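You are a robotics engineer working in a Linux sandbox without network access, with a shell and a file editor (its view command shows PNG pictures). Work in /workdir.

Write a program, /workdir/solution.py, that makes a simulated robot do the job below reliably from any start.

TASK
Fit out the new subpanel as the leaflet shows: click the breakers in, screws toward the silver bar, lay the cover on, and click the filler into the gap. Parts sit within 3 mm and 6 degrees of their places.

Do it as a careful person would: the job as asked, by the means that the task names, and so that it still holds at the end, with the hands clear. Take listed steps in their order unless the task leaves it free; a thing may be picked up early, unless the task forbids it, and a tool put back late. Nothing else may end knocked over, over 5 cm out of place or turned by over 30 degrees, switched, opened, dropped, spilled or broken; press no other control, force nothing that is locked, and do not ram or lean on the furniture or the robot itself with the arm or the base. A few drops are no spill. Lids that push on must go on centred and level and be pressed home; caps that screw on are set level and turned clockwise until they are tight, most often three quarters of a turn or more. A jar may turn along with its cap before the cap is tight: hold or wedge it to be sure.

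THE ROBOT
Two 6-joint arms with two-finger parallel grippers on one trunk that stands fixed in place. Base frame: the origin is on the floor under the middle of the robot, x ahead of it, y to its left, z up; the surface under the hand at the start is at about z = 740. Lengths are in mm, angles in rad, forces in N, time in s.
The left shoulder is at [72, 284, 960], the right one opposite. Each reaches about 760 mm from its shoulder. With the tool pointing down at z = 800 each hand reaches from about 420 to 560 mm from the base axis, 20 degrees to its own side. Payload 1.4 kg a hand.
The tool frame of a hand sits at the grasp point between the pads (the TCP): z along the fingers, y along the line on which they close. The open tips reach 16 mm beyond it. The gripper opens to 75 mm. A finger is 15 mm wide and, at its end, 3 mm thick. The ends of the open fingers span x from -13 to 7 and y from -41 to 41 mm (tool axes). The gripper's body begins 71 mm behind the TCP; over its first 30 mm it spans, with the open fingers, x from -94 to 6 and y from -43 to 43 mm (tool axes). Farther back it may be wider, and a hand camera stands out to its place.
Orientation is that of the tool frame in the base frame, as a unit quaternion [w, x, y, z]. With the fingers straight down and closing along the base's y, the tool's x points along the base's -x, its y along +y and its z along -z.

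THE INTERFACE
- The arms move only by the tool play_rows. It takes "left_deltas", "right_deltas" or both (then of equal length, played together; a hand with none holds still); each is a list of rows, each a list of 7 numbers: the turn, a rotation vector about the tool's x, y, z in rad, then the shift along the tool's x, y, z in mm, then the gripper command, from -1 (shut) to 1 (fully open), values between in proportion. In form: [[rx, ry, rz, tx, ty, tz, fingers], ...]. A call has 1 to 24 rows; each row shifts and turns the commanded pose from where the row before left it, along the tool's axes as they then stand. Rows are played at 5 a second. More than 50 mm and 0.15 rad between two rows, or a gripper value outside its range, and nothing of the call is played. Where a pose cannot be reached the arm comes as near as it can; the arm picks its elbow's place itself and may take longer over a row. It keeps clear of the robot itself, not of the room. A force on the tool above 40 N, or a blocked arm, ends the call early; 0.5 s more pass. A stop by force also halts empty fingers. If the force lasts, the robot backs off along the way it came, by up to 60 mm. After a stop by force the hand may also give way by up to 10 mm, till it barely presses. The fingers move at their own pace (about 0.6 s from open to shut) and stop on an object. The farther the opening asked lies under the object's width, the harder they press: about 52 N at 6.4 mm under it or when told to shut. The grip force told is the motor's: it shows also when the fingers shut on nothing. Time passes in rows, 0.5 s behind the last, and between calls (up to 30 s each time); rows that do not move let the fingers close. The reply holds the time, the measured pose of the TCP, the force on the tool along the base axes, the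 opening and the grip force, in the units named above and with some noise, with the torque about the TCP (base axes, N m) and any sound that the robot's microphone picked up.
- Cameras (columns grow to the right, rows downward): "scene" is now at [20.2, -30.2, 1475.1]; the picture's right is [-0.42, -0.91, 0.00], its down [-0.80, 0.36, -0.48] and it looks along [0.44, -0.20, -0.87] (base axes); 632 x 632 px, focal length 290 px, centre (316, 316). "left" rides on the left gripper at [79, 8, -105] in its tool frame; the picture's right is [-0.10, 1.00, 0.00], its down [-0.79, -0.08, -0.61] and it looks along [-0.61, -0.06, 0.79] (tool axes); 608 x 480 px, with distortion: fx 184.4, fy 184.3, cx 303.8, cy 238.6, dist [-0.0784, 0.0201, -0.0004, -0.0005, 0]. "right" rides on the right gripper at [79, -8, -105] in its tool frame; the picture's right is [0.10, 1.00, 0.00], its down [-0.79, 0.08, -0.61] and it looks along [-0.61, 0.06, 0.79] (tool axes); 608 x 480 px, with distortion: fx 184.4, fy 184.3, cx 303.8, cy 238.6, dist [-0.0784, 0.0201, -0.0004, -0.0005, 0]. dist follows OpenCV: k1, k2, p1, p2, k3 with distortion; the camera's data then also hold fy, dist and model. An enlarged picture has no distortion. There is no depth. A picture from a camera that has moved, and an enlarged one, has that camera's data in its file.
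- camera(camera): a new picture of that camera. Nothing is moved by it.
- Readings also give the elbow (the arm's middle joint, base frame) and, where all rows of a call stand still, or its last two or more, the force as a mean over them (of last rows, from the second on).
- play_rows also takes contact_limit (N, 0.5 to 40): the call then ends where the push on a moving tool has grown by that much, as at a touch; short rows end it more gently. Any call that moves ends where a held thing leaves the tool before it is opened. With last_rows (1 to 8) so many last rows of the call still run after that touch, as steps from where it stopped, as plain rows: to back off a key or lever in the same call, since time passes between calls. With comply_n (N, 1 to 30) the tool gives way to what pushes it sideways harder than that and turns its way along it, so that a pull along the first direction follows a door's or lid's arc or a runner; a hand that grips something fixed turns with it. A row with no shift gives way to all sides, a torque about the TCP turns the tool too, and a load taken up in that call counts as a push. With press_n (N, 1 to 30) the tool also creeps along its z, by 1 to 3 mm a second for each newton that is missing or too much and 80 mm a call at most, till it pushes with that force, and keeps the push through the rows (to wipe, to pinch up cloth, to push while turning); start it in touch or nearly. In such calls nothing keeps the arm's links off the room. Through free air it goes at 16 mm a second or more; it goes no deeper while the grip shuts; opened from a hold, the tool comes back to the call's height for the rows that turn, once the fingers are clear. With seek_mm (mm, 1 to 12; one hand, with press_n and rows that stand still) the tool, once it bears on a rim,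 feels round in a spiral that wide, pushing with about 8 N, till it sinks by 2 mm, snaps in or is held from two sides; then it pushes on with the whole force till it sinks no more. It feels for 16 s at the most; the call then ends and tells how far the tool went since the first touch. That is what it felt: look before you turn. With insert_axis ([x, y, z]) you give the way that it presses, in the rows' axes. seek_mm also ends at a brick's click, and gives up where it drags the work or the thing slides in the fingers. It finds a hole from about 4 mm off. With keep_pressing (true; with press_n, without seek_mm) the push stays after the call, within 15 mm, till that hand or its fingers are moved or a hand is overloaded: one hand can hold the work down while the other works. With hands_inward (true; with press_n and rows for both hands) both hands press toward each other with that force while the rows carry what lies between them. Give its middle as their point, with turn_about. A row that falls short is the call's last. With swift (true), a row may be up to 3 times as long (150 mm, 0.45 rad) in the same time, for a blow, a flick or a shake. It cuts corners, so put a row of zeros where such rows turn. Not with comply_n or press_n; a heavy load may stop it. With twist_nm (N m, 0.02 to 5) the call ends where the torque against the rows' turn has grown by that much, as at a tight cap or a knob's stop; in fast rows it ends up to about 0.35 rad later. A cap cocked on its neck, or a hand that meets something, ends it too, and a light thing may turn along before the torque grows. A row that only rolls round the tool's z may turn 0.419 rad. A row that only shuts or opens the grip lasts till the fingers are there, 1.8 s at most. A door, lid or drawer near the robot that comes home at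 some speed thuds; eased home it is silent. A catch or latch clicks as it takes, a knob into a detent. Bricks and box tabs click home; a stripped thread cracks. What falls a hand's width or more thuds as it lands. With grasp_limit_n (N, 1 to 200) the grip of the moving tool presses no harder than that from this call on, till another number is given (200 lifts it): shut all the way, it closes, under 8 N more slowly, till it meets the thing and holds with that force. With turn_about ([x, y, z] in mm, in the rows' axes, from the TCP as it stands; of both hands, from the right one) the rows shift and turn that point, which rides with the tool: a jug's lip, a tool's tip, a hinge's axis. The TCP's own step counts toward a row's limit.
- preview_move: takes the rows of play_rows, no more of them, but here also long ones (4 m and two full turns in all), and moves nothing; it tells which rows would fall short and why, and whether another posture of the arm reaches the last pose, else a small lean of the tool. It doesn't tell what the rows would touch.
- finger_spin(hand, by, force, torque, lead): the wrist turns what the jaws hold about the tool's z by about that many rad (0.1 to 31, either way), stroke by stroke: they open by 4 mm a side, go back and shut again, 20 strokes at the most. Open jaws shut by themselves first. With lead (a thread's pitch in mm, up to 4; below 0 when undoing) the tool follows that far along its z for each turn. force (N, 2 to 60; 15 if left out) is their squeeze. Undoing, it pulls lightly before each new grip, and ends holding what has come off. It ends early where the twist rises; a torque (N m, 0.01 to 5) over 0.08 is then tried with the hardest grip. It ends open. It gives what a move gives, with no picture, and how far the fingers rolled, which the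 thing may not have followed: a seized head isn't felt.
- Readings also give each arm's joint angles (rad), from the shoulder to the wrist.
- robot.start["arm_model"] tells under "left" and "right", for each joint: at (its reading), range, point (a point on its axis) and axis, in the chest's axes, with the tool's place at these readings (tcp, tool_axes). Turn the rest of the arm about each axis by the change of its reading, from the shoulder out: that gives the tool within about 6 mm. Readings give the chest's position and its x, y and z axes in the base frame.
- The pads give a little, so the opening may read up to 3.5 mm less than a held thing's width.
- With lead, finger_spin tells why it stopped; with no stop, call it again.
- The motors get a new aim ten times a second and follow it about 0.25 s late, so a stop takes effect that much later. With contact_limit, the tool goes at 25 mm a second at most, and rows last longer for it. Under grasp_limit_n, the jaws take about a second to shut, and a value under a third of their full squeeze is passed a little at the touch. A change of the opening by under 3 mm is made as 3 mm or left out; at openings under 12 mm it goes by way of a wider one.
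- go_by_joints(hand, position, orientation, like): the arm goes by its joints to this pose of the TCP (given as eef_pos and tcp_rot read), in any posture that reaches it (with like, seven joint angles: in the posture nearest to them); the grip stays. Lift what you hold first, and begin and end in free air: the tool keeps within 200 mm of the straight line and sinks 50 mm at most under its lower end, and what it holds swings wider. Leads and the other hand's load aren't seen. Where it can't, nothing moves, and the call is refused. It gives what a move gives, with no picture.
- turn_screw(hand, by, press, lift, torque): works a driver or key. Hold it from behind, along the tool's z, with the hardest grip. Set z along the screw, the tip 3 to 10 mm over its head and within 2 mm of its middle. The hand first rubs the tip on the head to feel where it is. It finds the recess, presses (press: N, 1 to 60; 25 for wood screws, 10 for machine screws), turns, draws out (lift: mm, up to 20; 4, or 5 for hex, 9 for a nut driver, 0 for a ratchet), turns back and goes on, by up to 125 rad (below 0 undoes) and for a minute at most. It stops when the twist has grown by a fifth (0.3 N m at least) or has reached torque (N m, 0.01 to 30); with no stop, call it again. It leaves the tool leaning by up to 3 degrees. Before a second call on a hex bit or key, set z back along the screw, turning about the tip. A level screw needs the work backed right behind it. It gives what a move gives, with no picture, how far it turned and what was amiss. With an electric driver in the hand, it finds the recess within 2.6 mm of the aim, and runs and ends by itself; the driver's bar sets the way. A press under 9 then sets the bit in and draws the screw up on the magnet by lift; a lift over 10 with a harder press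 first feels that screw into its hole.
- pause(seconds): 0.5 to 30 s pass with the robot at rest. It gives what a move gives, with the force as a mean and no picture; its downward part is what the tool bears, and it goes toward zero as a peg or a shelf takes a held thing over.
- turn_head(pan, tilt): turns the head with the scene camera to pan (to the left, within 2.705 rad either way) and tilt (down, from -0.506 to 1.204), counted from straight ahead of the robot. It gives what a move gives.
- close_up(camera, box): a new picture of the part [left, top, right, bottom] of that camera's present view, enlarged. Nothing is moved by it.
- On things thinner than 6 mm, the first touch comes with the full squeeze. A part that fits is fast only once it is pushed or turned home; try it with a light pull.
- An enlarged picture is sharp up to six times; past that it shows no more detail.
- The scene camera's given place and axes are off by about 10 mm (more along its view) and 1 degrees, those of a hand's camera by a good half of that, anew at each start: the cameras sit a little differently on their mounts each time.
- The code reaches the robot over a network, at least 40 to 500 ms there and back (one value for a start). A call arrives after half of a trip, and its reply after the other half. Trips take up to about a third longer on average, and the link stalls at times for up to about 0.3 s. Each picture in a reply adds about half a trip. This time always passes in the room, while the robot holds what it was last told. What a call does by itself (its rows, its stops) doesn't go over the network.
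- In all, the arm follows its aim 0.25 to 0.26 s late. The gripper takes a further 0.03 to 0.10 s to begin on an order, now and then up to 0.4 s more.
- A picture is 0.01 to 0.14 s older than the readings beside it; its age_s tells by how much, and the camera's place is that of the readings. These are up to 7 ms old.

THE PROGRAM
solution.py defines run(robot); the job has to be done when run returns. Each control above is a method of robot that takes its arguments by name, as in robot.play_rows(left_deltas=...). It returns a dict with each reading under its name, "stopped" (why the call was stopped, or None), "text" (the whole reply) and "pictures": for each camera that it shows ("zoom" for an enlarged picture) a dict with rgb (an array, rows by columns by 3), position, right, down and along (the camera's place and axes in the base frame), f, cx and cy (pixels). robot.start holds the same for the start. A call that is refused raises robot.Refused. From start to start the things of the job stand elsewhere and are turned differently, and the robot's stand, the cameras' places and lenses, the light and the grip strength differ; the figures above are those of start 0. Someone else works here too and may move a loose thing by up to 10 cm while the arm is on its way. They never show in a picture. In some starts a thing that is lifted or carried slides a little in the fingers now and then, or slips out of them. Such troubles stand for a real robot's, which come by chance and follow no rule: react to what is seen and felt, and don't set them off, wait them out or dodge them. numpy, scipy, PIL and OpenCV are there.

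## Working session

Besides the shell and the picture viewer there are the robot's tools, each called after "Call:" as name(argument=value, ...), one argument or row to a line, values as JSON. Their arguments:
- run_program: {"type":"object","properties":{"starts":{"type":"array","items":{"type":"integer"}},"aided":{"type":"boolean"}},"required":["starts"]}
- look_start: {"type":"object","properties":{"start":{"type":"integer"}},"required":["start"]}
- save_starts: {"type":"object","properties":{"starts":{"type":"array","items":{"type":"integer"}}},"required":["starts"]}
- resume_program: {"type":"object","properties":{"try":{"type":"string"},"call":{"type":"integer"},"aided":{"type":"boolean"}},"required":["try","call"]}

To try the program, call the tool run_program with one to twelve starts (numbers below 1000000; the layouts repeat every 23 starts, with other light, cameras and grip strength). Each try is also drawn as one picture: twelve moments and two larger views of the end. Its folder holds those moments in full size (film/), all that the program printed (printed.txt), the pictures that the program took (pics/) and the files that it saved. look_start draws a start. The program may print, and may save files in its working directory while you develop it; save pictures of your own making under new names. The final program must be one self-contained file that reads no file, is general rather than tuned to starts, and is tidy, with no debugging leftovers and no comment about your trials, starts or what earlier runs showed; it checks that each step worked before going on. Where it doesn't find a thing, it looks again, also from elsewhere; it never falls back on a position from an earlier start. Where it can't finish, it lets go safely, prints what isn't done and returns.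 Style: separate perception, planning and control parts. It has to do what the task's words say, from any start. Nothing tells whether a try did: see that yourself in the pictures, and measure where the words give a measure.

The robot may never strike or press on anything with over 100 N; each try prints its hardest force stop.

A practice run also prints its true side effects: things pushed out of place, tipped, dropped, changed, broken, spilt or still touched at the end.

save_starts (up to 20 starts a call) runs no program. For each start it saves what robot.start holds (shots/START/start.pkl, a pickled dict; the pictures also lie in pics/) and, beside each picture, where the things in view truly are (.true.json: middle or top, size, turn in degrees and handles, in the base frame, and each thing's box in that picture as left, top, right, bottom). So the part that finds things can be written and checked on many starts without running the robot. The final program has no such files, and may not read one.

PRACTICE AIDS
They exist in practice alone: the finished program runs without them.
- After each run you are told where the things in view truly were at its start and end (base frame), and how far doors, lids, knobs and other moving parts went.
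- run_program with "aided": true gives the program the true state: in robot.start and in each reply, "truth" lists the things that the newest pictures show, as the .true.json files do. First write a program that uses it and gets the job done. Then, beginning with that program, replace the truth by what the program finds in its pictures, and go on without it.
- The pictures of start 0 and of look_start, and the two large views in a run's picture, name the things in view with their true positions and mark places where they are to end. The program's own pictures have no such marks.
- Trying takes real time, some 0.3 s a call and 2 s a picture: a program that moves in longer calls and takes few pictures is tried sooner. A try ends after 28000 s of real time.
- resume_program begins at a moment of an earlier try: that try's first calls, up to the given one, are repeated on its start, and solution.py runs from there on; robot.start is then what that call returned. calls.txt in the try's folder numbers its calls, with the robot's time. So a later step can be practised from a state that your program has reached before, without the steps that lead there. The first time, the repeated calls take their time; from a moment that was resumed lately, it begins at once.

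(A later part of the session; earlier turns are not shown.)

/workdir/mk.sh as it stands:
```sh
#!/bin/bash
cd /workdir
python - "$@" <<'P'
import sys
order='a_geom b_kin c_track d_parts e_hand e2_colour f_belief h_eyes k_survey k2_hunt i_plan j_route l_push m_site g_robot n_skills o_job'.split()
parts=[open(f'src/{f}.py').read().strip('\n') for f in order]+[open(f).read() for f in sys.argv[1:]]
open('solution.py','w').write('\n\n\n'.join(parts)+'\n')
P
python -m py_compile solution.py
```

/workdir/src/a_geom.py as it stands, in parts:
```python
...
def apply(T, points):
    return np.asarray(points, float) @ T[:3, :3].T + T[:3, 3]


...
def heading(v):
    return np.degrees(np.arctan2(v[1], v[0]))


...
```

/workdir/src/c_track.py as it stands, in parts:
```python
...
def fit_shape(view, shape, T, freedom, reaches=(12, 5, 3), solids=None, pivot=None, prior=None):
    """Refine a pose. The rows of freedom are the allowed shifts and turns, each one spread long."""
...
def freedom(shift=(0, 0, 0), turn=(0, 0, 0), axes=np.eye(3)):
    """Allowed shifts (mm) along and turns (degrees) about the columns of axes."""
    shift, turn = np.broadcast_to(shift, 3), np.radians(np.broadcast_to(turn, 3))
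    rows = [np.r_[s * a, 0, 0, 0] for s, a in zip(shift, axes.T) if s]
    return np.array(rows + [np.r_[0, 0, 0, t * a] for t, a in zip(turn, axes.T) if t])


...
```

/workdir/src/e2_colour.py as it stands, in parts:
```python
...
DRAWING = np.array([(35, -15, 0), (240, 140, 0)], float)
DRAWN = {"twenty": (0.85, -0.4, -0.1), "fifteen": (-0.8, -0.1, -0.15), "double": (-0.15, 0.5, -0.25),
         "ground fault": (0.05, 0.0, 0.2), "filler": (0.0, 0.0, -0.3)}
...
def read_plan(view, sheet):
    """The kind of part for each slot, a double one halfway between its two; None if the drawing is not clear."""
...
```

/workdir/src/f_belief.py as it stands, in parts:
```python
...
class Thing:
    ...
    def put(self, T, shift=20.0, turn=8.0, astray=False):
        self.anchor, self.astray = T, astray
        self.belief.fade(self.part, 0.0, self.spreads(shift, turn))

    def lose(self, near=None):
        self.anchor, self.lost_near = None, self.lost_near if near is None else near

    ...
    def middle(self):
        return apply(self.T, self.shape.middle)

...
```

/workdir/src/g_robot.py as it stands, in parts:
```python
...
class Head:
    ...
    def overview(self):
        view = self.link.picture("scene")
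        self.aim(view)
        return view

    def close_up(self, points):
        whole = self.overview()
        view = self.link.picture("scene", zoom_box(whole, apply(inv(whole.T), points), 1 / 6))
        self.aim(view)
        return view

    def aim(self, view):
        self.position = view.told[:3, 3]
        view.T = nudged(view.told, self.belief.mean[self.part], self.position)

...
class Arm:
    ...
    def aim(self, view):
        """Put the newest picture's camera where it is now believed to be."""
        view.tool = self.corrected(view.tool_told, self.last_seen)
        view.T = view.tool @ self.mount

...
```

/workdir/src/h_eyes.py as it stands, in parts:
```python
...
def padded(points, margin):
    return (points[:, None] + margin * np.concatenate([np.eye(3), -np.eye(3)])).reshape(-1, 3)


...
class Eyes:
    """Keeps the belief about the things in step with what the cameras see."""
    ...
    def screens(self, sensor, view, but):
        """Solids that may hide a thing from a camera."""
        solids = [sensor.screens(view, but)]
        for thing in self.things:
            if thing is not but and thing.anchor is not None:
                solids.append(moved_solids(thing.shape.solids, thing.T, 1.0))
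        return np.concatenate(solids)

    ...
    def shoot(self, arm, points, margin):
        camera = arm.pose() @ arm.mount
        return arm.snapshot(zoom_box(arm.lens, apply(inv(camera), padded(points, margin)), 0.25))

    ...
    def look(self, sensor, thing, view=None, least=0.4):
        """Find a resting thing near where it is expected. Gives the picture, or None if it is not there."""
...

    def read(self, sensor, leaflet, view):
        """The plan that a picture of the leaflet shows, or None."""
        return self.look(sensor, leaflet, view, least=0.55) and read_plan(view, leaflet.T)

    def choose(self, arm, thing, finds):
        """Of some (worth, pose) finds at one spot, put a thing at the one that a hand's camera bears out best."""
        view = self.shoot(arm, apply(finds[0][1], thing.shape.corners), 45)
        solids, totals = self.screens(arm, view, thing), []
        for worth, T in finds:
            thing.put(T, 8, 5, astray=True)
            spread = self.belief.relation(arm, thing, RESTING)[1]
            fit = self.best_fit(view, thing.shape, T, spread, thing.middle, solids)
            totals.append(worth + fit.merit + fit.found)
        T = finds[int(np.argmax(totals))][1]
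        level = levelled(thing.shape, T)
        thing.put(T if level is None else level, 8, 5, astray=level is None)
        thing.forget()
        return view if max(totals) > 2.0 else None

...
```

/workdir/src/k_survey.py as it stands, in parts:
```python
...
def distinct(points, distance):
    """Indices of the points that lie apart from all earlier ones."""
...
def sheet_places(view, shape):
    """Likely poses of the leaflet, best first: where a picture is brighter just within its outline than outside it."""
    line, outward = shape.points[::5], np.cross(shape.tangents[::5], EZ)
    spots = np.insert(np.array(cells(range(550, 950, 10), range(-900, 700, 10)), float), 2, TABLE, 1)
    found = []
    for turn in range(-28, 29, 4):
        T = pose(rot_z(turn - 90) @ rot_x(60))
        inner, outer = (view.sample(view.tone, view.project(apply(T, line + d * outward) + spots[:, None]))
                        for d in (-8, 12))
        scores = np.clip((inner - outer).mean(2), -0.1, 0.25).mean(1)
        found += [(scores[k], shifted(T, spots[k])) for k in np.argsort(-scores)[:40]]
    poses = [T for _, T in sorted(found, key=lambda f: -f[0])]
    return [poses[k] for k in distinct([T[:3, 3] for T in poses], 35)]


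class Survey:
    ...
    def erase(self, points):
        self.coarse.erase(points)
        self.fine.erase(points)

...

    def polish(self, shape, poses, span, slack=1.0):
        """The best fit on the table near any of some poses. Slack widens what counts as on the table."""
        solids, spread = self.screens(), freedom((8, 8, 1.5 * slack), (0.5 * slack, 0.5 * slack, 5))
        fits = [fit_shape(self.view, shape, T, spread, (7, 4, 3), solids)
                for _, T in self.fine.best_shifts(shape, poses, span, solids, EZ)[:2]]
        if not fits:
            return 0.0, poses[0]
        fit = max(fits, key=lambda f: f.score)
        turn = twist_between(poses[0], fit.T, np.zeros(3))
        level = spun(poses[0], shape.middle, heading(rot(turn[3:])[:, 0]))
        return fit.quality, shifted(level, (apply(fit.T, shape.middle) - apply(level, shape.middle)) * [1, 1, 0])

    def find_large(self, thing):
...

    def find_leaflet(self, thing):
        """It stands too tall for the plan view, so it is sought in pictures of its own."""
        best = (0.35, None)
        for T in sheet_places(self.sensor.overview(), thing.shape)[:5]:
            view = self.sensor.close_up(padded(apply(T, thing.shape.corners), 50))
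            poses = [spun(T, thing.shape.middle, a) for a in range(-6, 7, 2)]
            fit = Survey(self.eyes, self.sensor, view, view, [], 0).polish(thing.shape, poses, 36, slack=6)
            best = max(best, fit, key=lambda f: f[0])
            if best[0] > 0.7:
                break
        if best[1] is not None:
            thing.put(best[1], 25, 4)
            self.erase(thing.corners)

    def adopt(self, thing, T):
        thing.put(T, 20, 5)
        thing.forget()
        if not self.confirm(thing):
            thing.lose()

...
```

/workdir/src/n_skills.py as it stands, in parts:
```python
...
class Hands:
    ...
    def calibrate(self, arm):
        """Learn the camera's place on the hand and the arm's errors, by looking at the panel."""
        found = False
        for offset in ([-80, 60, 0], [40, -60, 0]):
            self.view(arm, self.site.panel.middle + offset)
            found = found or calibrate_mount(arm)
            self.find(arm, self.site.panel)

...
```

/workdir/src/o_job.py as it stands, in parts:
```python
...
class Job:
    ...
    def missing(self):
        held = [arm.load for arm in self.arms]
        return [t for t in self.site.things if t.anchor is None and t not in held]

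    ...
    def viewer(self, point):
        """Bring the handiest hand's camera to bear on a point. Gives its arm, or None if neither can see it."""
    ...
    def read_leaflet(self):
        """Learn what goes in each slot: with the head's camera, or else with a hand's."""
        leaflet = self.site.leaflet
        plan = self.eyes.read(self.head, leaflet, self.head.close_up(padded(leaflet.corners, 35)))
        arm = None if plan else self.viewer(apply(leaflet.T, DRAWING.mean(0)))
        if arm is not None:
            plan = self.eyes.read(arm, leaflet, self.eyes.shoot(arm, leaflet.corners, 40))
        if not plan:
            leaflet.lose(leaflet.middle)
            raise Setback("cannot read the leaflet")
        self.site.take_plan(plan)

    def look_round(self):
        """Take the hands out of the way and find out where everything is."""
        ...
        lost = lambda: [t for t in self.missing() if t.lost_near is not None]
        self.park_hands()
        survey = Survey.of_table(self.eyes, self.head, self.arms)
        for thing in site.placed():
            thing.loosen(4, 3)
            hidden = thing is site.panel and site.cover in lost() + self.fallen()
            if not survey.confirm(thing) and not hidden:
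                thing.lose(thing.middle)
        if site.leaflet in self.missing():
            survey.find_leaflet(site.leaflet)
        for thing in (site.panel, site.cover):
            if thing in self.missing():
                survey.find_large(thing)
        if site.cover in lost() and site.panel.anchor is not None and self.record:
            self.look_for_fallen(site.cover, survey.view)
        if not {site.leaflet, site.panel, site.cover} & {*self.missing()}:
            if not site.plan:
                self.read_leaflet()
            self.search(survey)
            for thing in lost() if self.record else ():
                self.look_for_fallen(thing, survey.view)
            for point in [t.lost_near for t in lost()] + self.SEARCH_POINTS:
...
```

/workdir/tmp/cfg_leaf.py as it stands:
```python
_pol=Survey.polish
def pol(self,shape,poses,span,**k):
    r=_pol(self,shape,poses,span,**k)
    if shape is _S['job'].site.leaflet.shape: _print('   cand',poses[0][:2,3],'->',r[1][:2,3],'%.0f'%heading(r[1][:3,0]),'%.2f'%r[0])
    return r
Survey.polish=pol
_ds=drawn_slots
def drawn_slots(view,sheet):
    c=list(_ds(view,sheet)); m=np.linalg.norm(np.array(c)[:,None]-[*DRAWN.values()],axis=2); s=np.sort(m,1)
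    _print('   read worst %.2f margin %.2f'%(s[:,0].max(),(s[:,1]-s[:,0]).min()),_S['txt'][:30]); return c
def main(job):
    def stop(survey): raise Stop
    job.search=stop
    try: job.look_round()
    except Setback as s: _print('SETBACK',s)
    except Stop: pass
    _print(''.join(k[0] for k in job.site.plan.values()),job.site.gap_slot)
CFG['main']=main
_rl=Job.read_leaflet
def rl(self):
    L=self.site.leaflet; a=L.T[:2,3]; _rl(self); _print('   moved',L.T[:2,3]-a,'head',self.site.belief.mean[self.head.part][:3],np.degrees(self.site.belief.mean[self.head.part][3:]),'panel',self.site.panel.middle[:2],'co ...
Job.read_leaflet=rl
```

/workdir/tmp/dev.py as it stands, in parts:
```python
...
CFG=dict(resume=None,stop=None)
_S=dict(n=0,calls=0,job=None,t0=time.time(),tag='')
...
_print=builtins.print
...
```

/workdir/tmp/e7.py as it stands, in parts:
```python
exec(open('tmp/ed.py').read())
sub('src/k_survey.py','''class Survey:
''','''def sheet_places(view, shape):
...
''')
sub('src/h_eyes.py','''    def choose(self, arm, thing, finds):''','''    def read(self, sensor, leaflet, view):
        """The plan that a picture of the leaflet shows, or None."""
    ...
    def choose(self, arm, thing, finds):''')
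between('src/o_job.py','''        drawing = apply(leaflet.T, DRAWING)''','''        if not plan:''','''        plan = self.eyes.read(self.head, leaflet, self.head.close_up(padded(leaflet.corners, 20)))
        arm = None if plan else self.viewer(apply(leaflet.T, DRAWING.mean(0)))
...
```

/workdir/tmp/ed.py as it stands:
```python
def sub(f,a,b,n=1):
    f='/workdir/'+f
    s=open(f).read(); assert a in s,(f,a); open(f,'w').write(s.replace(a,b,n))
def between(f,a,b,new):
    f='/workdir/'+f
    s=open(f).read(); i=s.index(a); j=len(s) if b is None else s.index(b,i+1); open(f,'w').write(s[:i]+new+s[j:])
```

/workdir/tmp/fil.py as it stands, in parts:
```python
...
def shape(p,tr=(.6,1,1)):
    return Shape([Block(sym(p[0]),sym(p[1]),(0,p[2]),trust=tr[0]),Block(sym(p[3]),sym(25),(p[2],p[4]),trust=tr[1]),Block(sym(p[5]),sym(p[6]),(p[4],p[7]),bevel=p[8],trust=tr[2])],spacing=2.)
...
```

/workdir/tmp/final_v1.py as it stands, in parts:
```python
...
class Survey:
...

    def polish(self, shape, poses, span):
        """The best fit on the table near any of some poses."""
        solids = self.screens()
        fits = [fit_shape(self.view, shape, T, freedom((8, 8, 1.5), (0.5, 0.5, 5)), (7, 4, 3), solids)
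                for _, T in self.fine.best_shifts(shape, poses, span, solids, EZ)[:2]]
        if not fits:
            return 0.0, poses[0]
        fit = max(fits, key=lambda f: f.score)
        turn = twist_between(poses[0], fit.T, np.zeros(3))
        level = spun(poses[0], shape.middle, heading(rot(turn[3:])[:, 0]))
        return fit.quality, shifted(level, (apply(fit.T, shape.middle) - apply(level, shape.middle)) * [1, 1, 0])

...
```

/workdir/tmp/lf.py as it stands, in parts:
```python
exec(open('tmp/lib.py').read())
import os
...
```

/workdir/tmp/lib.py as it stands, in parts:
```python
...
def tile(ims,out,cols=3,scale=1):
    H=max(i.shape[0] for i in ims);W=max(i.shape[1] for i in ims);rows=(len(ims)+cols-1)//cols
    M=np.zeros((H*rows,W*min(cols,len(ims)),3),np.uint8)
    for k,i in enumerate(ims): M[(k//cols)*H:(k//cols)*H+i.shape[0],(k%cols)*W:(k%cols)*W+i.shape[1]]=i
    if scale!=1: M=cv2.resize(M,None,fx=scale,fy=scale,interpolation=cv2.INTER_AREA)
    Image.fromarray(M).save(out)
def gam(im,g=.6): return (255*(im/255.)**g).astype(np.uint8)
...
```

View /workdir/tmp/a.png

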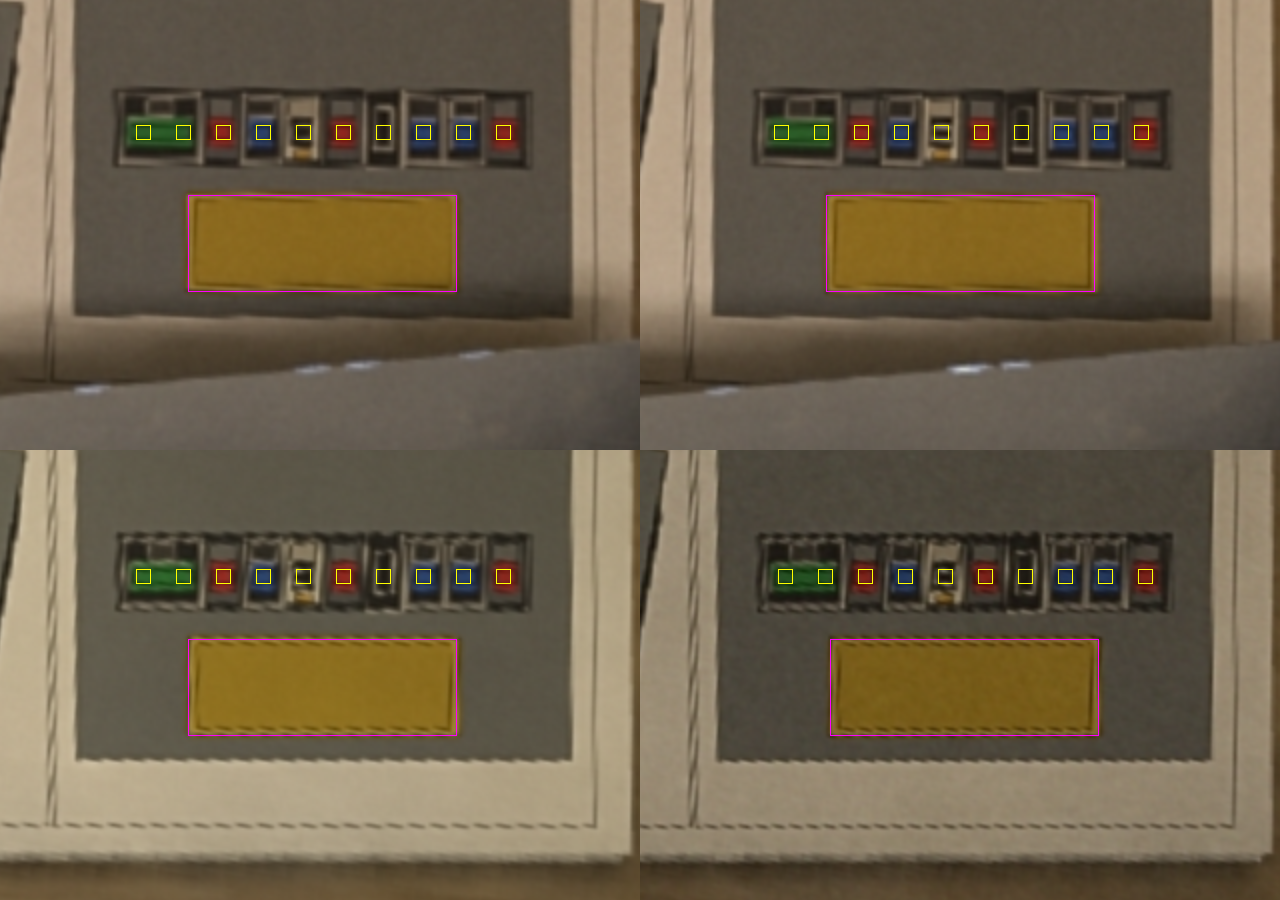

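```bash
cd /workdir && python - <<'E'
exec(open('tmp/ed.py').read())
between('src/h_eyes.py','    def read(self, sensor, leaflet, view):','    def choose(self','''    def read(self, sensor, leaflet, shoot):
        """The plan on the leaflet, or None. shoot(points) takes a picture with the sensor."""
        if self.look(sensor, leaflet, shoot(padded(leaflet.corners, 35)), least=0.55) is None:
            return None
        return read_plan(shoot(padded(apply(leaflet.T, DRAWING), 15)), leaflet.T)

''')
sub('src/o_job.py','self.eyes.read(self.head, leaflet, self.head.close_up(padded(leaflet.corners, 35)))','self.eyes.read(self.head, leaflet, self.head.close_up)')
sub('src/o_job.py','self.eyes.read(arm, leaflet, self.eyes.shoot(arm, leaflet.corners, 40))','self.eyes.read(arm, leaflet, lambda points: self.eyes.shoot(arm, points, 15))')
E
python - <<'E'
s=open('/workdir/tmp/cfg_leaf.py').read()
s=s.replace("if shape is _S['job'].site.leaflet.shape: _print('   cand',poses[0][:2,3],'->',r[1][:2,3],'%.0f'%heading(r[1][:3,0]),'%.2f'%r[0])","if shape is _S['job'].site.leaflet.shape: _print('%.2f'%r[0],end=' ')")
s+='''
def main(job):
    def stop(survey): raise Stop
    job.search=stop
    try: job.look_round()
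    except Setback as s: _print('SETBACK',s)
    except Stop: pass
    _print(''.join(k[0] for k in job.site.plan.values()),job.site.gap_slot)
    if CFG.get('hand'):
        for arm in job.arms: job.hands.calibrate(arm)
        L=job.site.leaflet; arm=job.viewer(apply(L.T,DRAWING.mean(0)))
        plan=arm and job.eyes.read(arm,L,lambda points: job.eyes.shoot(arm,points,15))
        _print('hand',arm and arm.side,plan and ''.join(k[:2] for k in plan.values()),_S['txt'])
CFG.update(main=main,hand=True)
'''
open('/workdir/tmp/cfg_leaf.py','w').write(s)
E
./mk.sh tmp/dev.py tmp/cfg_leaf.py
```

```text
(no output)
```

Call:
run_program(
  starts=[17,2],
)

```text
start 17: the program ran to its end; ended at 63 s after 46 calls; force stops 0; side effects: none; picture: runs/061_start17/film.png
truly, at the start (base frame, mm): new subpanel middle [610.0, -65.0, 774.0], turned -89.0 degrees; subpanel cover middle [806.0, 343.0, 750.0], turned 177.0 degrees; double breaker middle [457.0, 426.0, 765.0], turned 148.0 degrees; twenty amp breaker middle [429.0, 194.0, 778.0], turned -92.0 degrees; fifteen amp breaker middle [423.0, -267.0, 752.0], turned -95.0 degrees; ground fault breaker middle [542.0, 295.0, 752.0], turned -94.0 degrees; twenty amp breaker middle [289.0, 162.0, 752.0], turned -157.0 degrees; fifteen amp breaker middle [298.0, -353.0, 752.0], turned -33.0 degrees; fifteen amp breaker middle [665.0, -387.0, 752.0], turned -180.0 degrees; twenty amp breaker middle [406.0, -93.0, 752.0], turned -64.0 degrees; filler plate middle [479.0, -385.0, 750.0], turned 1.0 degrees
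truly, at the end (base frame, mm): new subpanel middle [610.0, -65.0, 774.0], turned -89.0 degrees; subpanel cover middle [806.0, 343.0, 750.0], turned 177.0 degrees; double breaker middle [457.0, 426.0, 765.0], turned 148.0 degrees; twenty amp breaker middle [429.0, 194.0, 778.0], turned -92.0 degrees; fifteen amp breaker middle [423.0, -267.0, 752.0], turned -95.0 degrees; ground fault breaker middle [542.0, 295.0, 752.0], turned -94.0 degrees; twenty amp breaker middle [289.0, 162.0, 752.0], turned -157.0 degrees; fifteen amp breaker middle [298.0, -353.0, 752.0], turned -33.0 degrees; fifteen amp breaker middle [665.0, -387.0, 752.0], turned -180.0 degrees; twenty amp breaker middle [406.0, -93.0, 752.0], turned -64.0 degrees; filler plate middle [479.0, -385.0, 750.0], turned 1.0 degrees; leaflet middle [870.0, -18.0, 873.0], turned -96.0 degrees
0.64 0.68 0.19 0.64 0.60    read worst 0.10 margin 0.49 #1 sc 0.94 least 0.94 merit 0.
   moved [-28.8   2.4] head [ 5.4 -2.4 -6.2] [ 0.7  0.8 -0.1] panel [610.  -62.5] cover [810.6 350.9]
dtfgtfft 7.0
   read worst 0.17 margin 0.17 #6 sc 0.85 least 0.85 merit 0.
hand right dotwfigrtwfififitw #6 sc 0.85 least 0.85 merit 0.84 moved [-4.9 -1.4  1.3] 0.6deg

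start 2: the program ran to its end; ended at 69 s after 51 calls; force stops 0; side effects: none; picture: runs/061_start2/film.png
truly, at the start (base frame, mm): new subpanel middle [395.0, -198.0, 774.0], turned -173.0 degrees; subpanel cover middle [684.0, 155.0, 750.0], turned 110.0 degrees; double breaker middle [447.0, 268.0, 765.0], turned -82.0 degrees; twenty amp breaker middle [284.0, 142.0, 752.0], turned -113.0 degrees; fifteen amp breaker middle [304.0, -455.0, 752.0], turned 151.0 degrees; ground fault breaker middle [339.0, -3.0, 752.0], turned 79.0 degrees; twenty amp breaker middle [423.0, 143.0, 752.0], turned -67.0 degrees; fifteen amp breaker middle [587.0, -576.0, 752.0], turned 104.0 degrees; fifteen amp breaker middle [550.0, -378.0, 752.0], turned -137.0 degrees; twenty amp breaker middle [449.0, -430.0, 752.0], turned 177.0 degrees; filler plate middle [410.0, -597.0, 750.0], turned -142.0 degrees
truly, at the end (base frame, mm): new subpanel middle [395.0, -198.0, 774.0], turned -173.0 degrees; subpanel cover middle [684.0, 155.0, 750.0], turned 110.0 degrees; double breaker middle [447.0, 268.0, 765.0], turned -82.0 degrees; twenty amp breaker middle [284.0, 142.0, 752.0], turned -113.0 degrees; fifteen amp breaker middle [304.0, -455.0, 752.0], turned 151.0 degrees; ground fault breaker middle [339.0, -3.0, 752.0], turned 79.0 degrees; twenty amp breaker middle [423.0, 143.0, 752.0], turned -67.0 degrees; fifteen amp breaker middle [587.0, -576.0, 752.0], turned 104.0 degrees; fifteen amp breaker middle [550.0, -378.0, 752.0], turned -137.0 degrees; twenty amp breaker middle [449.0, -430.0, 752.0], turned 177.0 degrees; filler plate middle [410.0, -597.0, 750.0], turned -142.0 degrees; leaflet middle [775.0, -282.0, 873.0], turned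 -85.0 degrees
0.48 0.46 0.10 0.21 0.34    read worst 0.07 margin 0.47 #1 sc 0.97 least 0.97 merit 0.
   moved [ 30.6 -17. ] head [-7.6  2.2 15.3] [-0.  -1.1 -0. ] panel [ 402.4 -188.1] cover [694.5 169.4]
dtfgtfft 7.0
   read worst 0.08 margin 0.35 #6 sc 0.94 least 0.94 merit 0.
hand right dotwfigrtwfififitw #6 sc 0.94 least 0.94 merit 0.92 moved [-5.8  1.8 -0.5] 0.3deg
```

```bash
cd /workdir && python - <<'E'
exec(open('tmp/ed.py').read())
between('src/h_eyes.py','    def read(self, sensor, leaflet, shoot):','    def choose(self','')
sub('src/k_survey.py','''    def polish(self, shape, poses, span, slack=1.0):
        """The best fit on the table near any of some poses. Slack widens what counts as on the table."""
        solids, spread = self.screens(), freedom((8, 8, 1.5 * slack), (0.5 * slack, 0.5 * slack, 5))
        fits = [fit_shape(self.view, shape, T, spread, (7, 4, 3), solids)
''','''    def polish(self, shape, poses, span):
        """The best fit on the table near any of some poses."""
        solids = self.screens()
        fits = [fit_shape(self.view, shape, T, freedom((8, 8, 1.5), (0.5, 0.5, 5)), (7, 4, 3), solids)
''')
between('src/k_survey.py','    def find_leaflet(self, thing):','    def adopt(self','''    def find_leaflet(self, thing, guesses):
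        """It stands too tall for the plan view, so each guess gets a picture of its own."""
        for T in guesses:
            thing.put(T, 30, 5)
            if self.eyes.look(self.sensor, thing, self.sensor.close_up(padded(thing.corners, 50)), least=0.7):
                self.sensor.aim(self.picture)
                return self.erase(thing.corners)
            thing.lose()

''')
sub('src/k_survey.py','distinct([T[:3, 3] for T in poses], 35)]','distinct([T[:3, 3] for T in poses], 35)[:6]]')
between('src/o_job.py','        plan = self.eyes.read(self.head','        if not plan:','''        drawing = padded(apply(leaflet.T, DRAWING), 15)
        plan = read_plan(self.head.close_up(drawing), leaflet.T)
        arm = None if plan else self.viewer(drawing.mean(0))
        if arm is not None and self.eyes.look(arm, leaflet):
            plan = read_plan(self.eyes.shoot(arm, drawing, 15), leaflet.T)
''')
sub('src/o_job.py','''        if site.leaflet in self.missing():
            survey.find_leaflet(site.leaflet)
        for thing in (site.panel, site.cover):
            if thing in self.missing():
                survey.find_large(thing)
''','''        sheets = sheet_places(self.head.overview(), site.leaflet.shape) if site.leaflet in self.missing() else []
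        for T in sheets[:1]:
            survey.erase(apply(T, site.leaflet.shape.corners))
        for thing in (site.panel, site.cover):
            if thing in self.missing():
                survey.find_large(thing)
        survey.find_leaflet(site.leaflet, sheets)
''')
E
cat > tmp/cfg_leaf.py <<'E'
_ds=drawn_slots
def drawn_slots(view,sheet):
    c=list(_ds(view,sheet)); m=np.linalg.norm(np.array(c)[:,None]-[*DRAWN.values()],axis=2); s=np.sort(m,1)
    _print('read %.2f/%.2f'%(s[:,0].max(),(s[:,1]-s[:,0]).min()),end=' '); return c
_lk=Eyes.look
def lk(self,sensor,thing,*a,**k):
    v=_lk(self,sensor,thing,*a,**k); _print(thing.kind[0],'%.2f'%_S['fit'].merit,end=' '); return v
Eyes.look=lk
def main(job):
    def stop(survey): raise Stop
    job.search=stop
    for k in range(2):
        try: job.look_round()
        except Setback as s: _print('SETBACK',s)
        except Stop: pass
        _print(''.join(k[0] for k in job.site.plan.values()),job.site.gap_slot,end=' | ')
    _print(job.site.panel.middle[:2].round(),job.site.cover.middle[:2].round())
CFG.update(main=main)
E
./mk.sh tmp/dev.py tmp/cfg_leaf.py
```

```text
(no output)
```

Call:
run_program(
  starts=[17,2,16],
)

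```text
start 17: the program ran to its end; ended at 29 s after 26 calls; force stops 0; side effects: none; picture: runs/062_start17/film.png
truly, at the start (base frame, mm): new subpanel middle [610.0, -65.0, 774.0], turned -89.0 degrees; subpanel cover middle [806.0, 343.0, 750.0], turned 177.0 degrees; double breaker middle [457.0, 426.0, 765.0], turned 148.0 degrees; twenty amp breaker middle [429.0, 194.0, 778.0], turned -92.0 degrees; fifteen amp breaker middle [423.0, -267.0, 752.0], turned -95.0 degrees; ground fault breaker middle [542.0, 295.0, 752.0], turned -94.0 degrees; twenty amp breaker middle [289.0, 162.0, 752.0], turned -157.0 degrees; fifteen amp breaker middle [298.0, -353.0, 752.0], turned -33.0 degrees; fifteen amp breaker middle [665.0, -387.0, 752.0], turned -180.0 degrees; twenty amp breaker middle [406.0, -93.0, 752.0], turned -64.0 degrees; filler plate middle [479.0, -385.0, 750.0], turned 1.0 degrees
truly, at the end (base frame, mm): new subpanel middle [610.0, -65.0, 774.0], turned -89.0 degrees; subpanel cover middle [806.0, 343.0, 750.0], turned 177.0 degrees; double breaker middle [457.0, 426.0, 765.0], turned 148.0 degrees; twenty amp breaker middle [429.0, 194.0, 778.0], turned -92.0 degrees; fifteen amp breaker middle [423.0, -267.0, 752.0], turned -95.0 degrees; ground fault breaker middle [542.0, 295.0, 752.0], turned -94.0 degrees; twenty amp breaker middle [289.0, 162.0, 752.0], turned -157.0 degrees; fifteen amp breaker middle [298.0, -353.0, 752.0], turned -33.0 degrees; fifteen amp breaker middle [665.0, -387.0, 752.0], turned -180.0 degrees; twenty amp breaker middle [406.0, -93.0, 752.0], turned -64.0 degrees; filler plate middle [479.0, -385.0, 750.0], turned 1.0 degrees
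p 0.69 c 0.61 l 0.92 read 0.09/0.34 dtfgtfft 7.0 | l 0.92 p 0.69 c 0.62 dtfgtfft 7.0 | [607. -62.] [807. 352.]

start 2: the program ran to its end; ended at 32 s after 28 calls; force stops 0; side effects: none; picture: runs/062_start2/film.png
truly, at the start (base frame, mm): new subpanel middle [395.0, -198.0, 774.0], turned -173.0 degrees; subpanel cover middle [684.0, 155.0, 750.0], turned 110.0 degrees; double breaker middle [447.0, 268.0, 765.0], turned -82.0 degrees; twenty amp breaker middle [284.0, 142.0, 752.0], turned -113.0 degrees; fifteen amp breaker middle [304.0, -455.0, 752.0], turned 151.0 degrees; ground fault breaker middle [339.0, -3.0, 752.0], turned 79.0 degrees; twenty amp breaker middle [423.0, 143.0, 752.0], turned -67.0 degrees; fifteen amp breaker middle [587.0, -576.0, 752.0], turned 104.0 degrees; fifteen amp breaker middle [550.0, -378.0, 752.0], turned -137.0 degrees; twenty amp breaker middle [449.0, -430.0, 752.0], turned 177.0 degrees; filler plate middle [410.0, -597.0, 750.0], turned -142.0 degrees
truly, at the end (base frame, mm): new subpanel middle [395.0, -198.0, 774.0], turned -173.0 degrees; subpanel cover middle [684.0, 155.0, 750.0], turned 110.0 degrees; double breaker middle [447.0, 268.0, 765.0], turned -82.0 degrees; twenty amp breaker middle [284.0, 142.0, 752.0], turned -113.0 degrees; fifteen amp breaker middle [304.0, -455.0, 752.0], turned 151.0 degrees; ground fault breaker middle [339.0, -3.0, 752.0], turned 79.0 degrees; twenty amp breaker middle [423.0, 143.0, 752.0], turned -67.0 degrees; fifteen amp breaker middle [587.0, -576.0, 752.0], turned 104.0 degrees; fifteen amp breaker middle [550.0, -378.0, 752.0], turned -137.0 degrees; twenty amp breaker middle [449.0, -430.0, 752.0], turned 177.0 degrees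; filler plate middle [410.0, -597.0, 750.0], turned -142.0 degrees
p 0.73 c 0.70 l 0.96 read 0.08/0.45 dtfgtfft 7.0 | l 0.96 p 0.74 c 0.70 dtfgtfft 7.0 | [ 404. -190.] [695. 168.]

start 16: the program ran to its end; ended at 25 s after 26 calls; force stops 0; side effects: none; picture: runs/062_start16/film.png
truly, at the start (base frame, mm): new subpanel middle [588.0, -19.0, 774.0], turned -91.0 degrees; subpanel cover middle [798.0, 340.0, 750.0], turned -80.0 degrees; double breaker middle [400.0, 401.0, 765.0], turned 4.0 degrees; twenty amp breaker middle [423.0, 292.0, 752.0], turned -57.0 degrees; fifteen amp breaker middle [656.0, -512.0, 752.0], turned -64.0 degrees; ground fault breaker middle [395.0, 153.0, 752.0], turned -122.0 degrees; twenty amp breaker middle [412.0, -8.0, 752.0], turned -147.0 degrees; fifteen amp breaker middle [343.0, -269.0, 752.0], turned -2.0 degrees; fifteen amp breaker middle [499.0, -269.0, 752.0], turned -177.0 degrees; twenty amp breaker middle [409.0, -439.0, 752.0], turned -161.0 degrees; filler plate middle [536.0, -545.0, 750.0], turned 0.0 degrees
truly, at the end (base frame, mm): new subpanel middle [588.0, -19.0, 774.0], turned -91.0 degrees; subpanel cover middle [798.0, 340.0, 750.0], turned -80.0 degrees; double breaker middle [400.0, 401.0, 765.0], turned 4.0 degrees; twenty amp breaker middle [423.0, 292.0, 752.0], turned -57.0 degrees; fifteen amp breaker middle [656.0, -512.0, 752.0], turned -64.0 degrees; ground fault breaker middle [395.0, 153.0, 752.0], turned -122.0 degrees; twenty amp breaker middle [412.0, -8.0, 752.0], turned -147.0 degrees; fifteen amp breaker middle [343.0, -269.0, 752.0], turned -2.0 degrees; fifteen amp breaker middle [499.0, -269.0, 752.0], turned -177.0 degrees; twenty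 amp breaker middle [409.0, -439.0, 752.0], turned -161.0 degrees; filler plate middle [536.0, -545.0, 750.0], turned 0.0 degrees
p 0.58 c 0.60 l 0.93 read 0.09/0.39 dtfgtfft 7.0 | l 0.95 p 0.59 c 0.62 dtfgtfft 7.0 | [600. -18.] [816. 344.]
```

```bash
cd /workdir && cat runs/057_start16/printed.txt | head -20; wc -l runs/057_start16/calls.txt; tail -150 runs/057_start16/calls.txt | cut -c1-110 | head -100; ls runs/057_start16/pics | tail -30 | tr '\n' ' '
```

```text
Setback: the fifteen slipped out of the fingers
Setback: cannot get a good hold of the cover
Setback: cannot get a good hold of the cover
Setback: cannot get a good hold of the cover
Setback: cannot get a good hold of the cover
Setback: cannot get a good hold of the cover
Setback: cannot get a good hold of the cover
Setback: cannot get a good hold of the cover
Not done, still to go in: the cover, the filler.
1137 runs/057_start16/calls.txt
988 1352.3 s play_rows
989 1353.2 s play_rows
990 1354.1 s play_rows
991 1355.0 s play_rows
992 1356.1 s play_rows
993 1357.2 s play_rows
994 1358.1 s play_rows
995 1360.4 s play_rows
996 1362.5 s play_rows
997 1365.6 s play_rows
998 1368.0 s play_rows
999 1369.2 s turn_head
1000 1369.4 s close_up
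1001 1369.7 s close_up
1002 1370.0 s close_up
1003 1370.3 s close_up
1004 1370.6 s close_up
1005 1370.9 s close_up
1006 1371.2 s close_up
1007 1371.5 s close_up
1008 1380.2 s play_rows
1009 1383.5 s play_rows
1010 1384.4 s play_rows
1011 1385.4 s play_rows
1012 1385.5 s close_up
1013 1387.0 s play_rows
1014 1387.9 s play_rows
1015 1388.1 s close_up
1016 1389.5 s play_rows
1017 1390.4 s play_rows
1018 1391.3 s play_rows
1019 1392.2 s play_rows
1020 1393.5 s play_rows
1021 1394.4 s play_rows
1022 1395.3 s play_rows
1023 1396.4 s play_rows
1024 1397.3 s play_rows
1025 1399.2 s play_rows
1026 1401.3 s play_rows
1027 1402.8 s play_rows
1028 1403.7 s play_rows
1029 1404.6 s play_rows
1030 1405.5 s play_rows
1031 1407.0 s play_rows
1032 1410.2 s play_rows
1033 1411.5 s play_rows
1034 1411.7 s close_up
1035 1414.4 s play_rows
1036 1415.4 s play_rows
1037 1415.7 s close_up
1038 1417.1 s play_rows
1039 1417.3 s close_up
1040 1418.7 s play_rows
1041 1420.0 s play_rows
1042 1420.9 s play_rows
1043 1421.8 s play_rows
1044 1422.7 s play_rows
1045 1423.6 s play_rows
1046 1425.5 s play_rows
1047 1427.6 s play_rows
1048 1429.2 s play_rows
1049 1430.2 s play_rows
1050 1431.1 s play_rows
1051 1432.0 s play_rows
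1052 1433.5 s play_rows
1053 1435.5 s play_rows
1054 1435.7 s close_up
1055 1438.6 s play_rows
1056 1438.8 s close_up
1057 1440.3 s play_rows
1058 1440.5 s close_up
1059 1441.9 s play_rows
1060 1443.2 s play_rows
1061 1444.1 s play_rows
1062 1445.0 s play_rows
1063 1445.9 s play_rows
1064 1447.0 s play_rows
1065 1447.9 s play_rows
1066 1448.8 s play_rows
1067 1449.8 s play_rows
1068 1450.7 s play_rows
1069 1452.2 s play_rows
1070 1453.7 s play_rows
1071 1454.6 s play_rows
1072 1454.8 s close_up
1073 1461.9 s play_rows
1074 1463.2 s play_rows
1075 1464.4 s turn_head
1076 1464.6 s close_up
1077 1464.8 s close_up
1078 1465.2 s close_up
1079 1465.7 s close_up
1080 1466.0 s close_up
1081 1466.2 s close_up
1082 1466.5 s close_up
1083 1466.9 s close_up
1084 1471.4 s play_rows
1085 1472.9 s play_rows
1086 1473.8 s play_rows
1087 1475.0 s turn_head
936_zoom.json 936_zoom.png 937_zoom.json 937_zoom.png 938_zoom.json 938_zoom.png 939_zoom.json 939_zoom.png 940_zoom.json 940_zoom.png 943_zoom.json 943_zoom.png 946_zoom.json 946_zoom.png 954_zoom.json 954_zoom.png 957_zoom.json 957_zoom.png 967_zoom.json 967_zoom.png 972_zoom.json 972_zoom.png 975_zoom.json 975_zoom.png 981_zoom.json 981_zoom.png 985_zoom.json 985_zoom.png 995_zoom.json 995_zoom.png 
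```

```bash
cd /workdir && cat src/n_skills.py
```

```text
# ======================================================================================
# Control: what the hands do. Each skill ends in free air, also when it fails.
# ======================================================================================

class Hands:
    def __init__(self, link, site, eyes):
        self.link, self.site, self.eyes, self.arms = link, site, eyes, site.arms
        self.rng, self.parked = np.random.default_rng(0), {}

    def holder(self):
        return next((arm for arm in self.arms if arm.load is not None), None)

    def travel(self, arm, goal, onward=()):
        """Go round everything to a pose, and straight on from there."""
        spheres = hand_spheres(max(arm.opening, arm.read("finger_gap")))
        if arm.load is not None:
            body = filled(arm.load.shape)
            spheres = np.concatenate([spheres, np.column_stack([apply(arm.hold, body[:, :3]), body[:, 3]])])
        self.parked.pop(arm, None)
        for detours in range(3):
            path = find_path(arm, self.site.obstacles(), spheres, goal, self.rng, 2 * detours)
            if path is None:
                break
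            for k in range(0, len(path), 12):
                arm.follow(path[k:k + 12])
            if gap(arm.pose(), goal)[0] < 35:
                arm.settle(goal, 2.5, 1.5)
                return arm.follow(onward, 12)
        raise Setback(f"no free way for the {arm.side} hand")

    def park(self, arm, swing=80.0):
        if self.parked.get(arm) != swing:
            R = rot_z(swing if arm.side == "left" else -swing)
            self.travel(arm, pose(R @ DOWN, arm.kin.base * [1, 1, 0] + R @ [240, 0, 1000]))
            self.parked[arm] = swing

    def make_way(self, arm):
        for other in self.arms:
            if other is not arm and other not in self.parked:
                self.park(other)

    def highest(self, arm, T, height):
        """The pose as high over T as the arm gets, up to a height."""
        poses = np.array([raised(T, h) for h in np.linspace(height, 0, 7)])
        _, reach, turn, _ = arm.solve(poses)
        return poses[np.argmax((reach > 3) & (turn > 0.04))]

    def hover(self, arm, T, height):
        self.make_way(arm)
        self.travel(arm, self.highest(arm, T, height))

    def lookout(self, arm, point):
        """A pose from which the hand's camera has a point of the table in sight, clear of the fingers; or None."""
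        turns = [rot_z(heading(point - arm.kin.base)) @ rot_y(-tilt) @ DOWN for tilt in range(0, 61, 10)]
        poses = np.array([pose(R, point - R @ (arm.mount[:3, 3] + distance * unit([-0.15, 0, 1])))
                          for distance in range(320, 900, 60) for R in turns])
        _, reach, turn, _ = arm.solve(poses)
        good = (reach > 10) & (turn > 0.25) & (self.site.obstacles().room(poses, hand_spheres(OPEN), cap=60) > 50)
        return poses[good.argmax()] if good.any() else None

    def view(self, arm, point):
        lookout = self.lookout(arm, point)
        if lookout is None:
            raise Setback(f"the {arm.side} hand gets no view of the table")
        arm.opening = OPEN
        self.hover(arm, lookout, 0)

    def find(self, arm, thing, view=None):
        view = self.eyes.look(arm, thing, view)
        if view is None:
            if thing is not self.site.panel and thing is not self.site.cover:
                thing.lose(thing.middle)
            raise Setback(f"the {thing.kind} is not where it was")
        return view

    def find_load(self, arm, view=None):
        if self.eyes.look_in_hand(arm, view) is None:
            arm.still(3)
            if self.eyes.look_in_hand(arm, None, 4.0) is None:
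                raise Setback(f"cannot make out how the {arm.load.kind} sits in the hand")

    def calibrate(self, arm):
        """Learn the camera's place on the hand and the arm's errors, by looking at the panel."""
        found = False
        for offset in ([-80, 60, 0], [40, -60, 0]):
            self.view(arm, self.site.panel.middle + offset)
            found = found or calibrate_mount(arm)
            self.find(arm, self.site.panel)

    def close_in(self, arm, tool, grasp):
        """Bring the open fingers the last bit of the way to tool(), and shut them."""
        arm.settle(tool(16), 1.0, 1.0)
        if arm.follow([tool()], 5, contact_limit=20):
            raise Setback("the fingers met something on the way in")
        arm.settle(tool())
        arm.set_opening(0)
        if not grasp.narrowest < arm.read("finger_gap") < grasp.width + 1.5:
            raise Setback("the fingers missed their hold")

    def pick(self, arm, part, grasp):
        """Pick a part up, unless a closer look shows that the grasp does not suit."""
        tool = lambda back=0.0: backed(part.T @ grasp.T, back)
        arm.opening, planned = grasp.opening, part.T
        suits = lambda: (gap(planned, part.T)[1] < 45
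                         and workable(arm, self.site.obstacles_beside(part), tool(), arm.opening))
        self.hover(arm, tool(BACK_OFF), 50)
        part.loosen(5, 4)
        self.find(arm, part)
        if not suits():
            return
        self.travel(arm, tool(BACK_OFF), [tool(16)])
        try:
            self.find(arm, part)
            if not suits():
                return arm.follow([backed(arm.pose(), BACK_OFF)], 12)
            self.close_in(arm, tool, grasp)
        except Setback:
            grasp.penalty += 0.3
            self.let_go(arm, grasp)
            raise
        arm.load, arm.grasp, arm.hold, part.anchor = part, grasp, inv(grasp.T), None
        arm.shift(25 * EZ, 8)
        self.find_load(arm)
        if part.astray:
            arm.follow([self.highest(arm, arm.pose(), 70)], 8)

    def let_go(self, arm, grasp):
        arm.load = None
        arm.set_opening(grasp.opening)
        clear = raised(arm.pose(), 7)
        arm.follow([clear, backed(clear, BACK_OFF - 5)], 7)

    def let_down(self, arm, place):
        """Lower the load till it touches the table, and let go of it. Gives the pose that it had then."""
        tool = lambda: place @ inv(arm.hold)
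        self.hover(arm, raised(tool(), 25), 0)
        self.find_load(arm)
        arm.follow([raised(tool(), 10)], 8)
        arm.settle(raised(tool(), 10), 1.5, 1.0)
        if arm.feel_down(tool(), 4, 12) > 9:
            arm.shift(30 * EZ)
            raise Setback(f"something is under the {arm.load.kind}")
        arm.bear(1.5)
        reached = arm.pose() @ arm.hold
        arm.load.lose(apply(reached, arm.load.shape.middle))
        self.let_go(arm, arm.grasp)
        return reached

    def set_down(self, arm, place):
        part, reached = arm.load, self.let_down(arm, place)
        part.put(shifted(place, (reached - place)[:3, 3] * [1, 1, 0]), 5, 4)
        self.find(arm, part)

    def shove_along(self, arm, start, way):
        if arm.feel_down(start, 10) > 4:
            raise Setback("the fingers do not get down beside what they are to push")
        for part in np.array_split(way, -(-len(way) // 3)):
            arm.follow(part, 8)
        arm.settle(way[-1], 2.0, 2.0)
        arm.bear(0)
        arm.bear(0)
        arm.shift(5 * unit((start - way[-1])[:3, 3]))

    def drag_along(self, arm, start, way, press=7.0):
        if not -15 < arm.feel_down(start, 0, 16) < 2:
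            raise Setback("the fingers do not come down on what they are to drag")
        height = arm.pose()[2, 3]
        for T in [arm.pose()] * 3 + way + way[-1:]:
            here = arm.pose()[2, 3]
            if here < height - 8:
                break
            arm.follow([raised(T, here - T[2, 3] - 0.55 * (press - arm.read("force")[2]))], 8)
        arm.relax()

    def push(self, thing, arm, drags, tools, expected):
        """Slide a thing with the shut fingers along some tool poses. Gives False if it no longer lies as planned."""
        planned = thing.T
        arm.opening = 0.0
        as_planned = lambda: np.all(np.less(gap(planned, thing.T), 20))
        self.hover(arm, tools[0], 30)
        thing.loosen(4, 3)
        self.find(arm, thing)
        if as_planned():
            self.travel(arm, thing.T @ inv(planned) @ tools[0])
            self.find(arm, thing)
        if not as_planned():
            return False
        start, *way = thing.T @ inv(planned) @ np.array(tools[1:])
        expected = thing.T @ inv(planned) @ expected
        arm.follow([raised(start, 22)], 8)
        arm.settle(raised(start, 22), 1.0, 1.0)
        try:
            if drags:
                self.drag_along(arm, start, way)
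            else:
                self.shove_along(arm, start, way)
        finally:
            arm.shift(45 * EZ)
        thing.put(blend(thing.T, expected, 0.8), 6 + 0.25 * gap(thing.T, expected)[0], 10)
        self.view(arm, thing.middle)
        self.find(arm, thing)
        return True

    def sight(self, arm, seat):
        """Find the panel round a seat, and the load, in one picture."""
        corners = arm.load.shape.corners
        points = np.concatenate([apply(self.site.panel.T @ seat, corners), apply(arm.pose() @ arm.hold, corners)])
        self.find_load(arm, self.find(arm, self.site.panel, self.eyes.shoot(arm, points, 40)))

    def lower_into(self, arm, seat, stages, beyond=0.0):
        """Lower the load by stages of (offset along the row, height), with a look at each. Gives the height left."""
        panel = self.site.panel
        tool = lambda aside, height: panel.T @ shifted(seat, [aside, 0, height]) @ inv(arm.hold)
        self.hover(arm, tool(*stages[0]), 0)
        panel.loosen(3, 2)
        self.find(arm, panel)
        self.find_load(arm)
        for (_, height), (aside, lower) in zip(stages, stages[1:]):
            arm.settle(tool(aside, height), 0.5, 0.3)
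            left = arm.feel_down(tool(aside, lower), *((0, 0) if lower else (height, beyond)))
            if left > 3.5 or not lower:
                return left + lower
            arm.settle(tool(aside, lower), 1.0, 0.5, 1)
            self.sight(arm, seat)

    def press_home(self, arm, clicks, most=36.0):
        """Push down till more clicks than some count have been heard, then take the push away."""
        for force in [*np.arange(6, most, 2.5), most, most]:
            if self.link.clicks > clicks:
                break
            arm.bear(force)
        arm.relax()

    def resists_pull(self, arm):
        height = arm.pose()[2, 3]
        for _ in range(4):
            arm.bear(-7)
            if arm.pose()[2, 3] > height + 4:
                return False
        arm.relax()
        return True

    def install(self, arm, seat, stages, clicks):
        """Put the load in its seat and let go. Retries aim off along the line of sight, which is judged worst."""
        part, panel = arm.load, self.site.panel
        height = lambda: (inv(panel.T @ seat) @ arm.pose() @ arm.hold)[2, 3]
        nearer = unit((seat @ inv(arm.hold) @ arm.mount)[:3, 2] * [-1, -1, 0]) * [1.2, 2.5, 0]
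        for aim in (0, 1, -1, 0, 1.8):
            before = self.link.clicks
            try:
                left = self.lower_into(arm, shifted(seat, aim * nearer), stages, 0 if clicks else 6)
                if clicks and left < 8:
                    self.press_home(arm, before)
                    home = self.link.clicks > before or self.resists_pull(arm)
                else:
                    arm.bear(1.5)
                    home = not clicks and left < 3
                if home:
                    self.site.attach(part, seat)
                    return self.let_go(arm, arm.grasp)
            finally:
                if arm.load is not None and height() < stages[0][1] - 5:
                    arm.shift((stages[0][1] - height()) * EZ, 8)
        arm.grasp.penalty += 1.0
        raise Setback(f"the {part.kind} does not go into its seat")

    def press_again(self, arm, grasp, seat):
        """Take hold of a part in its seat and push it home once more."""
        panel = self.site.panel
        tool = lambda back=0.0: backed(panel.T @ seat @ grasp.T, back)
        arm.opening = grasp.opening
        self.hover(arm, tool(BACK_OFF), 30)
        panel.loosen(3, 2)
        self.find(arm, panel)
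        self.travel(arm, tool(BACK_OFF), [tool(16)])
        try:
            self.find(arm, panel)
            self.close_in(arm, tool, grasp)
            self.press_home(arm, self.link.clicks, 28)
        finally:
            self.let_go(arm, grasp)
```

```bash
cd /workdir && ls runs/057_start16/pics | grep png | sort -n | tail -75 | head -32 | tr '\n' ' '; python - <<'E'
exec(open('tmp/lib.py').read())
import os
fs=sorted(glob.glob('runs/057_start16/pics/*_zoom.png'),key=lambda f:int(os.path.basename(f).split('_')[0]))
fs=[f for f in fs if 1007<int(os.path.basename(f).split('_')[0])<1075]
ims=[]
for f in fs:
    im=gam(np.array(Image.open(f).convert('RGB')),.8); cv2.putText(im,os.path.basename(f),(5,25),0,.8,(255,0,0),2); ims.append(im)
tile(ims,'tmp/a.png',4,.55)
E
```

```text
981_zoom.png 985_zoom.png 995_zoom.png 1000_zoom.png 1003_zoom.png 1013_zoom.png 1018_zoom.png 1019_zoom.png 1025_zoom.png 1030_zoom.png 1060_zoom.png 1061_zoom.png 1062_zoom.png 1063_zoom.png 1064_zoom.png 1065_zoom.png 1066_zoom.png 1067_zoom.png 1072_zoom.png 1075_zoom.png 1094_zoom.png 1097_zoom.png 1099_zoom.png 1115_zoom.png 1117_zoom.png 1119_zoom.png 1133_zoom.png 1137_zoom.png 1138_zoom.png 1139_zoom.png 1140_zoom.png 1141_zoom.png 
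```

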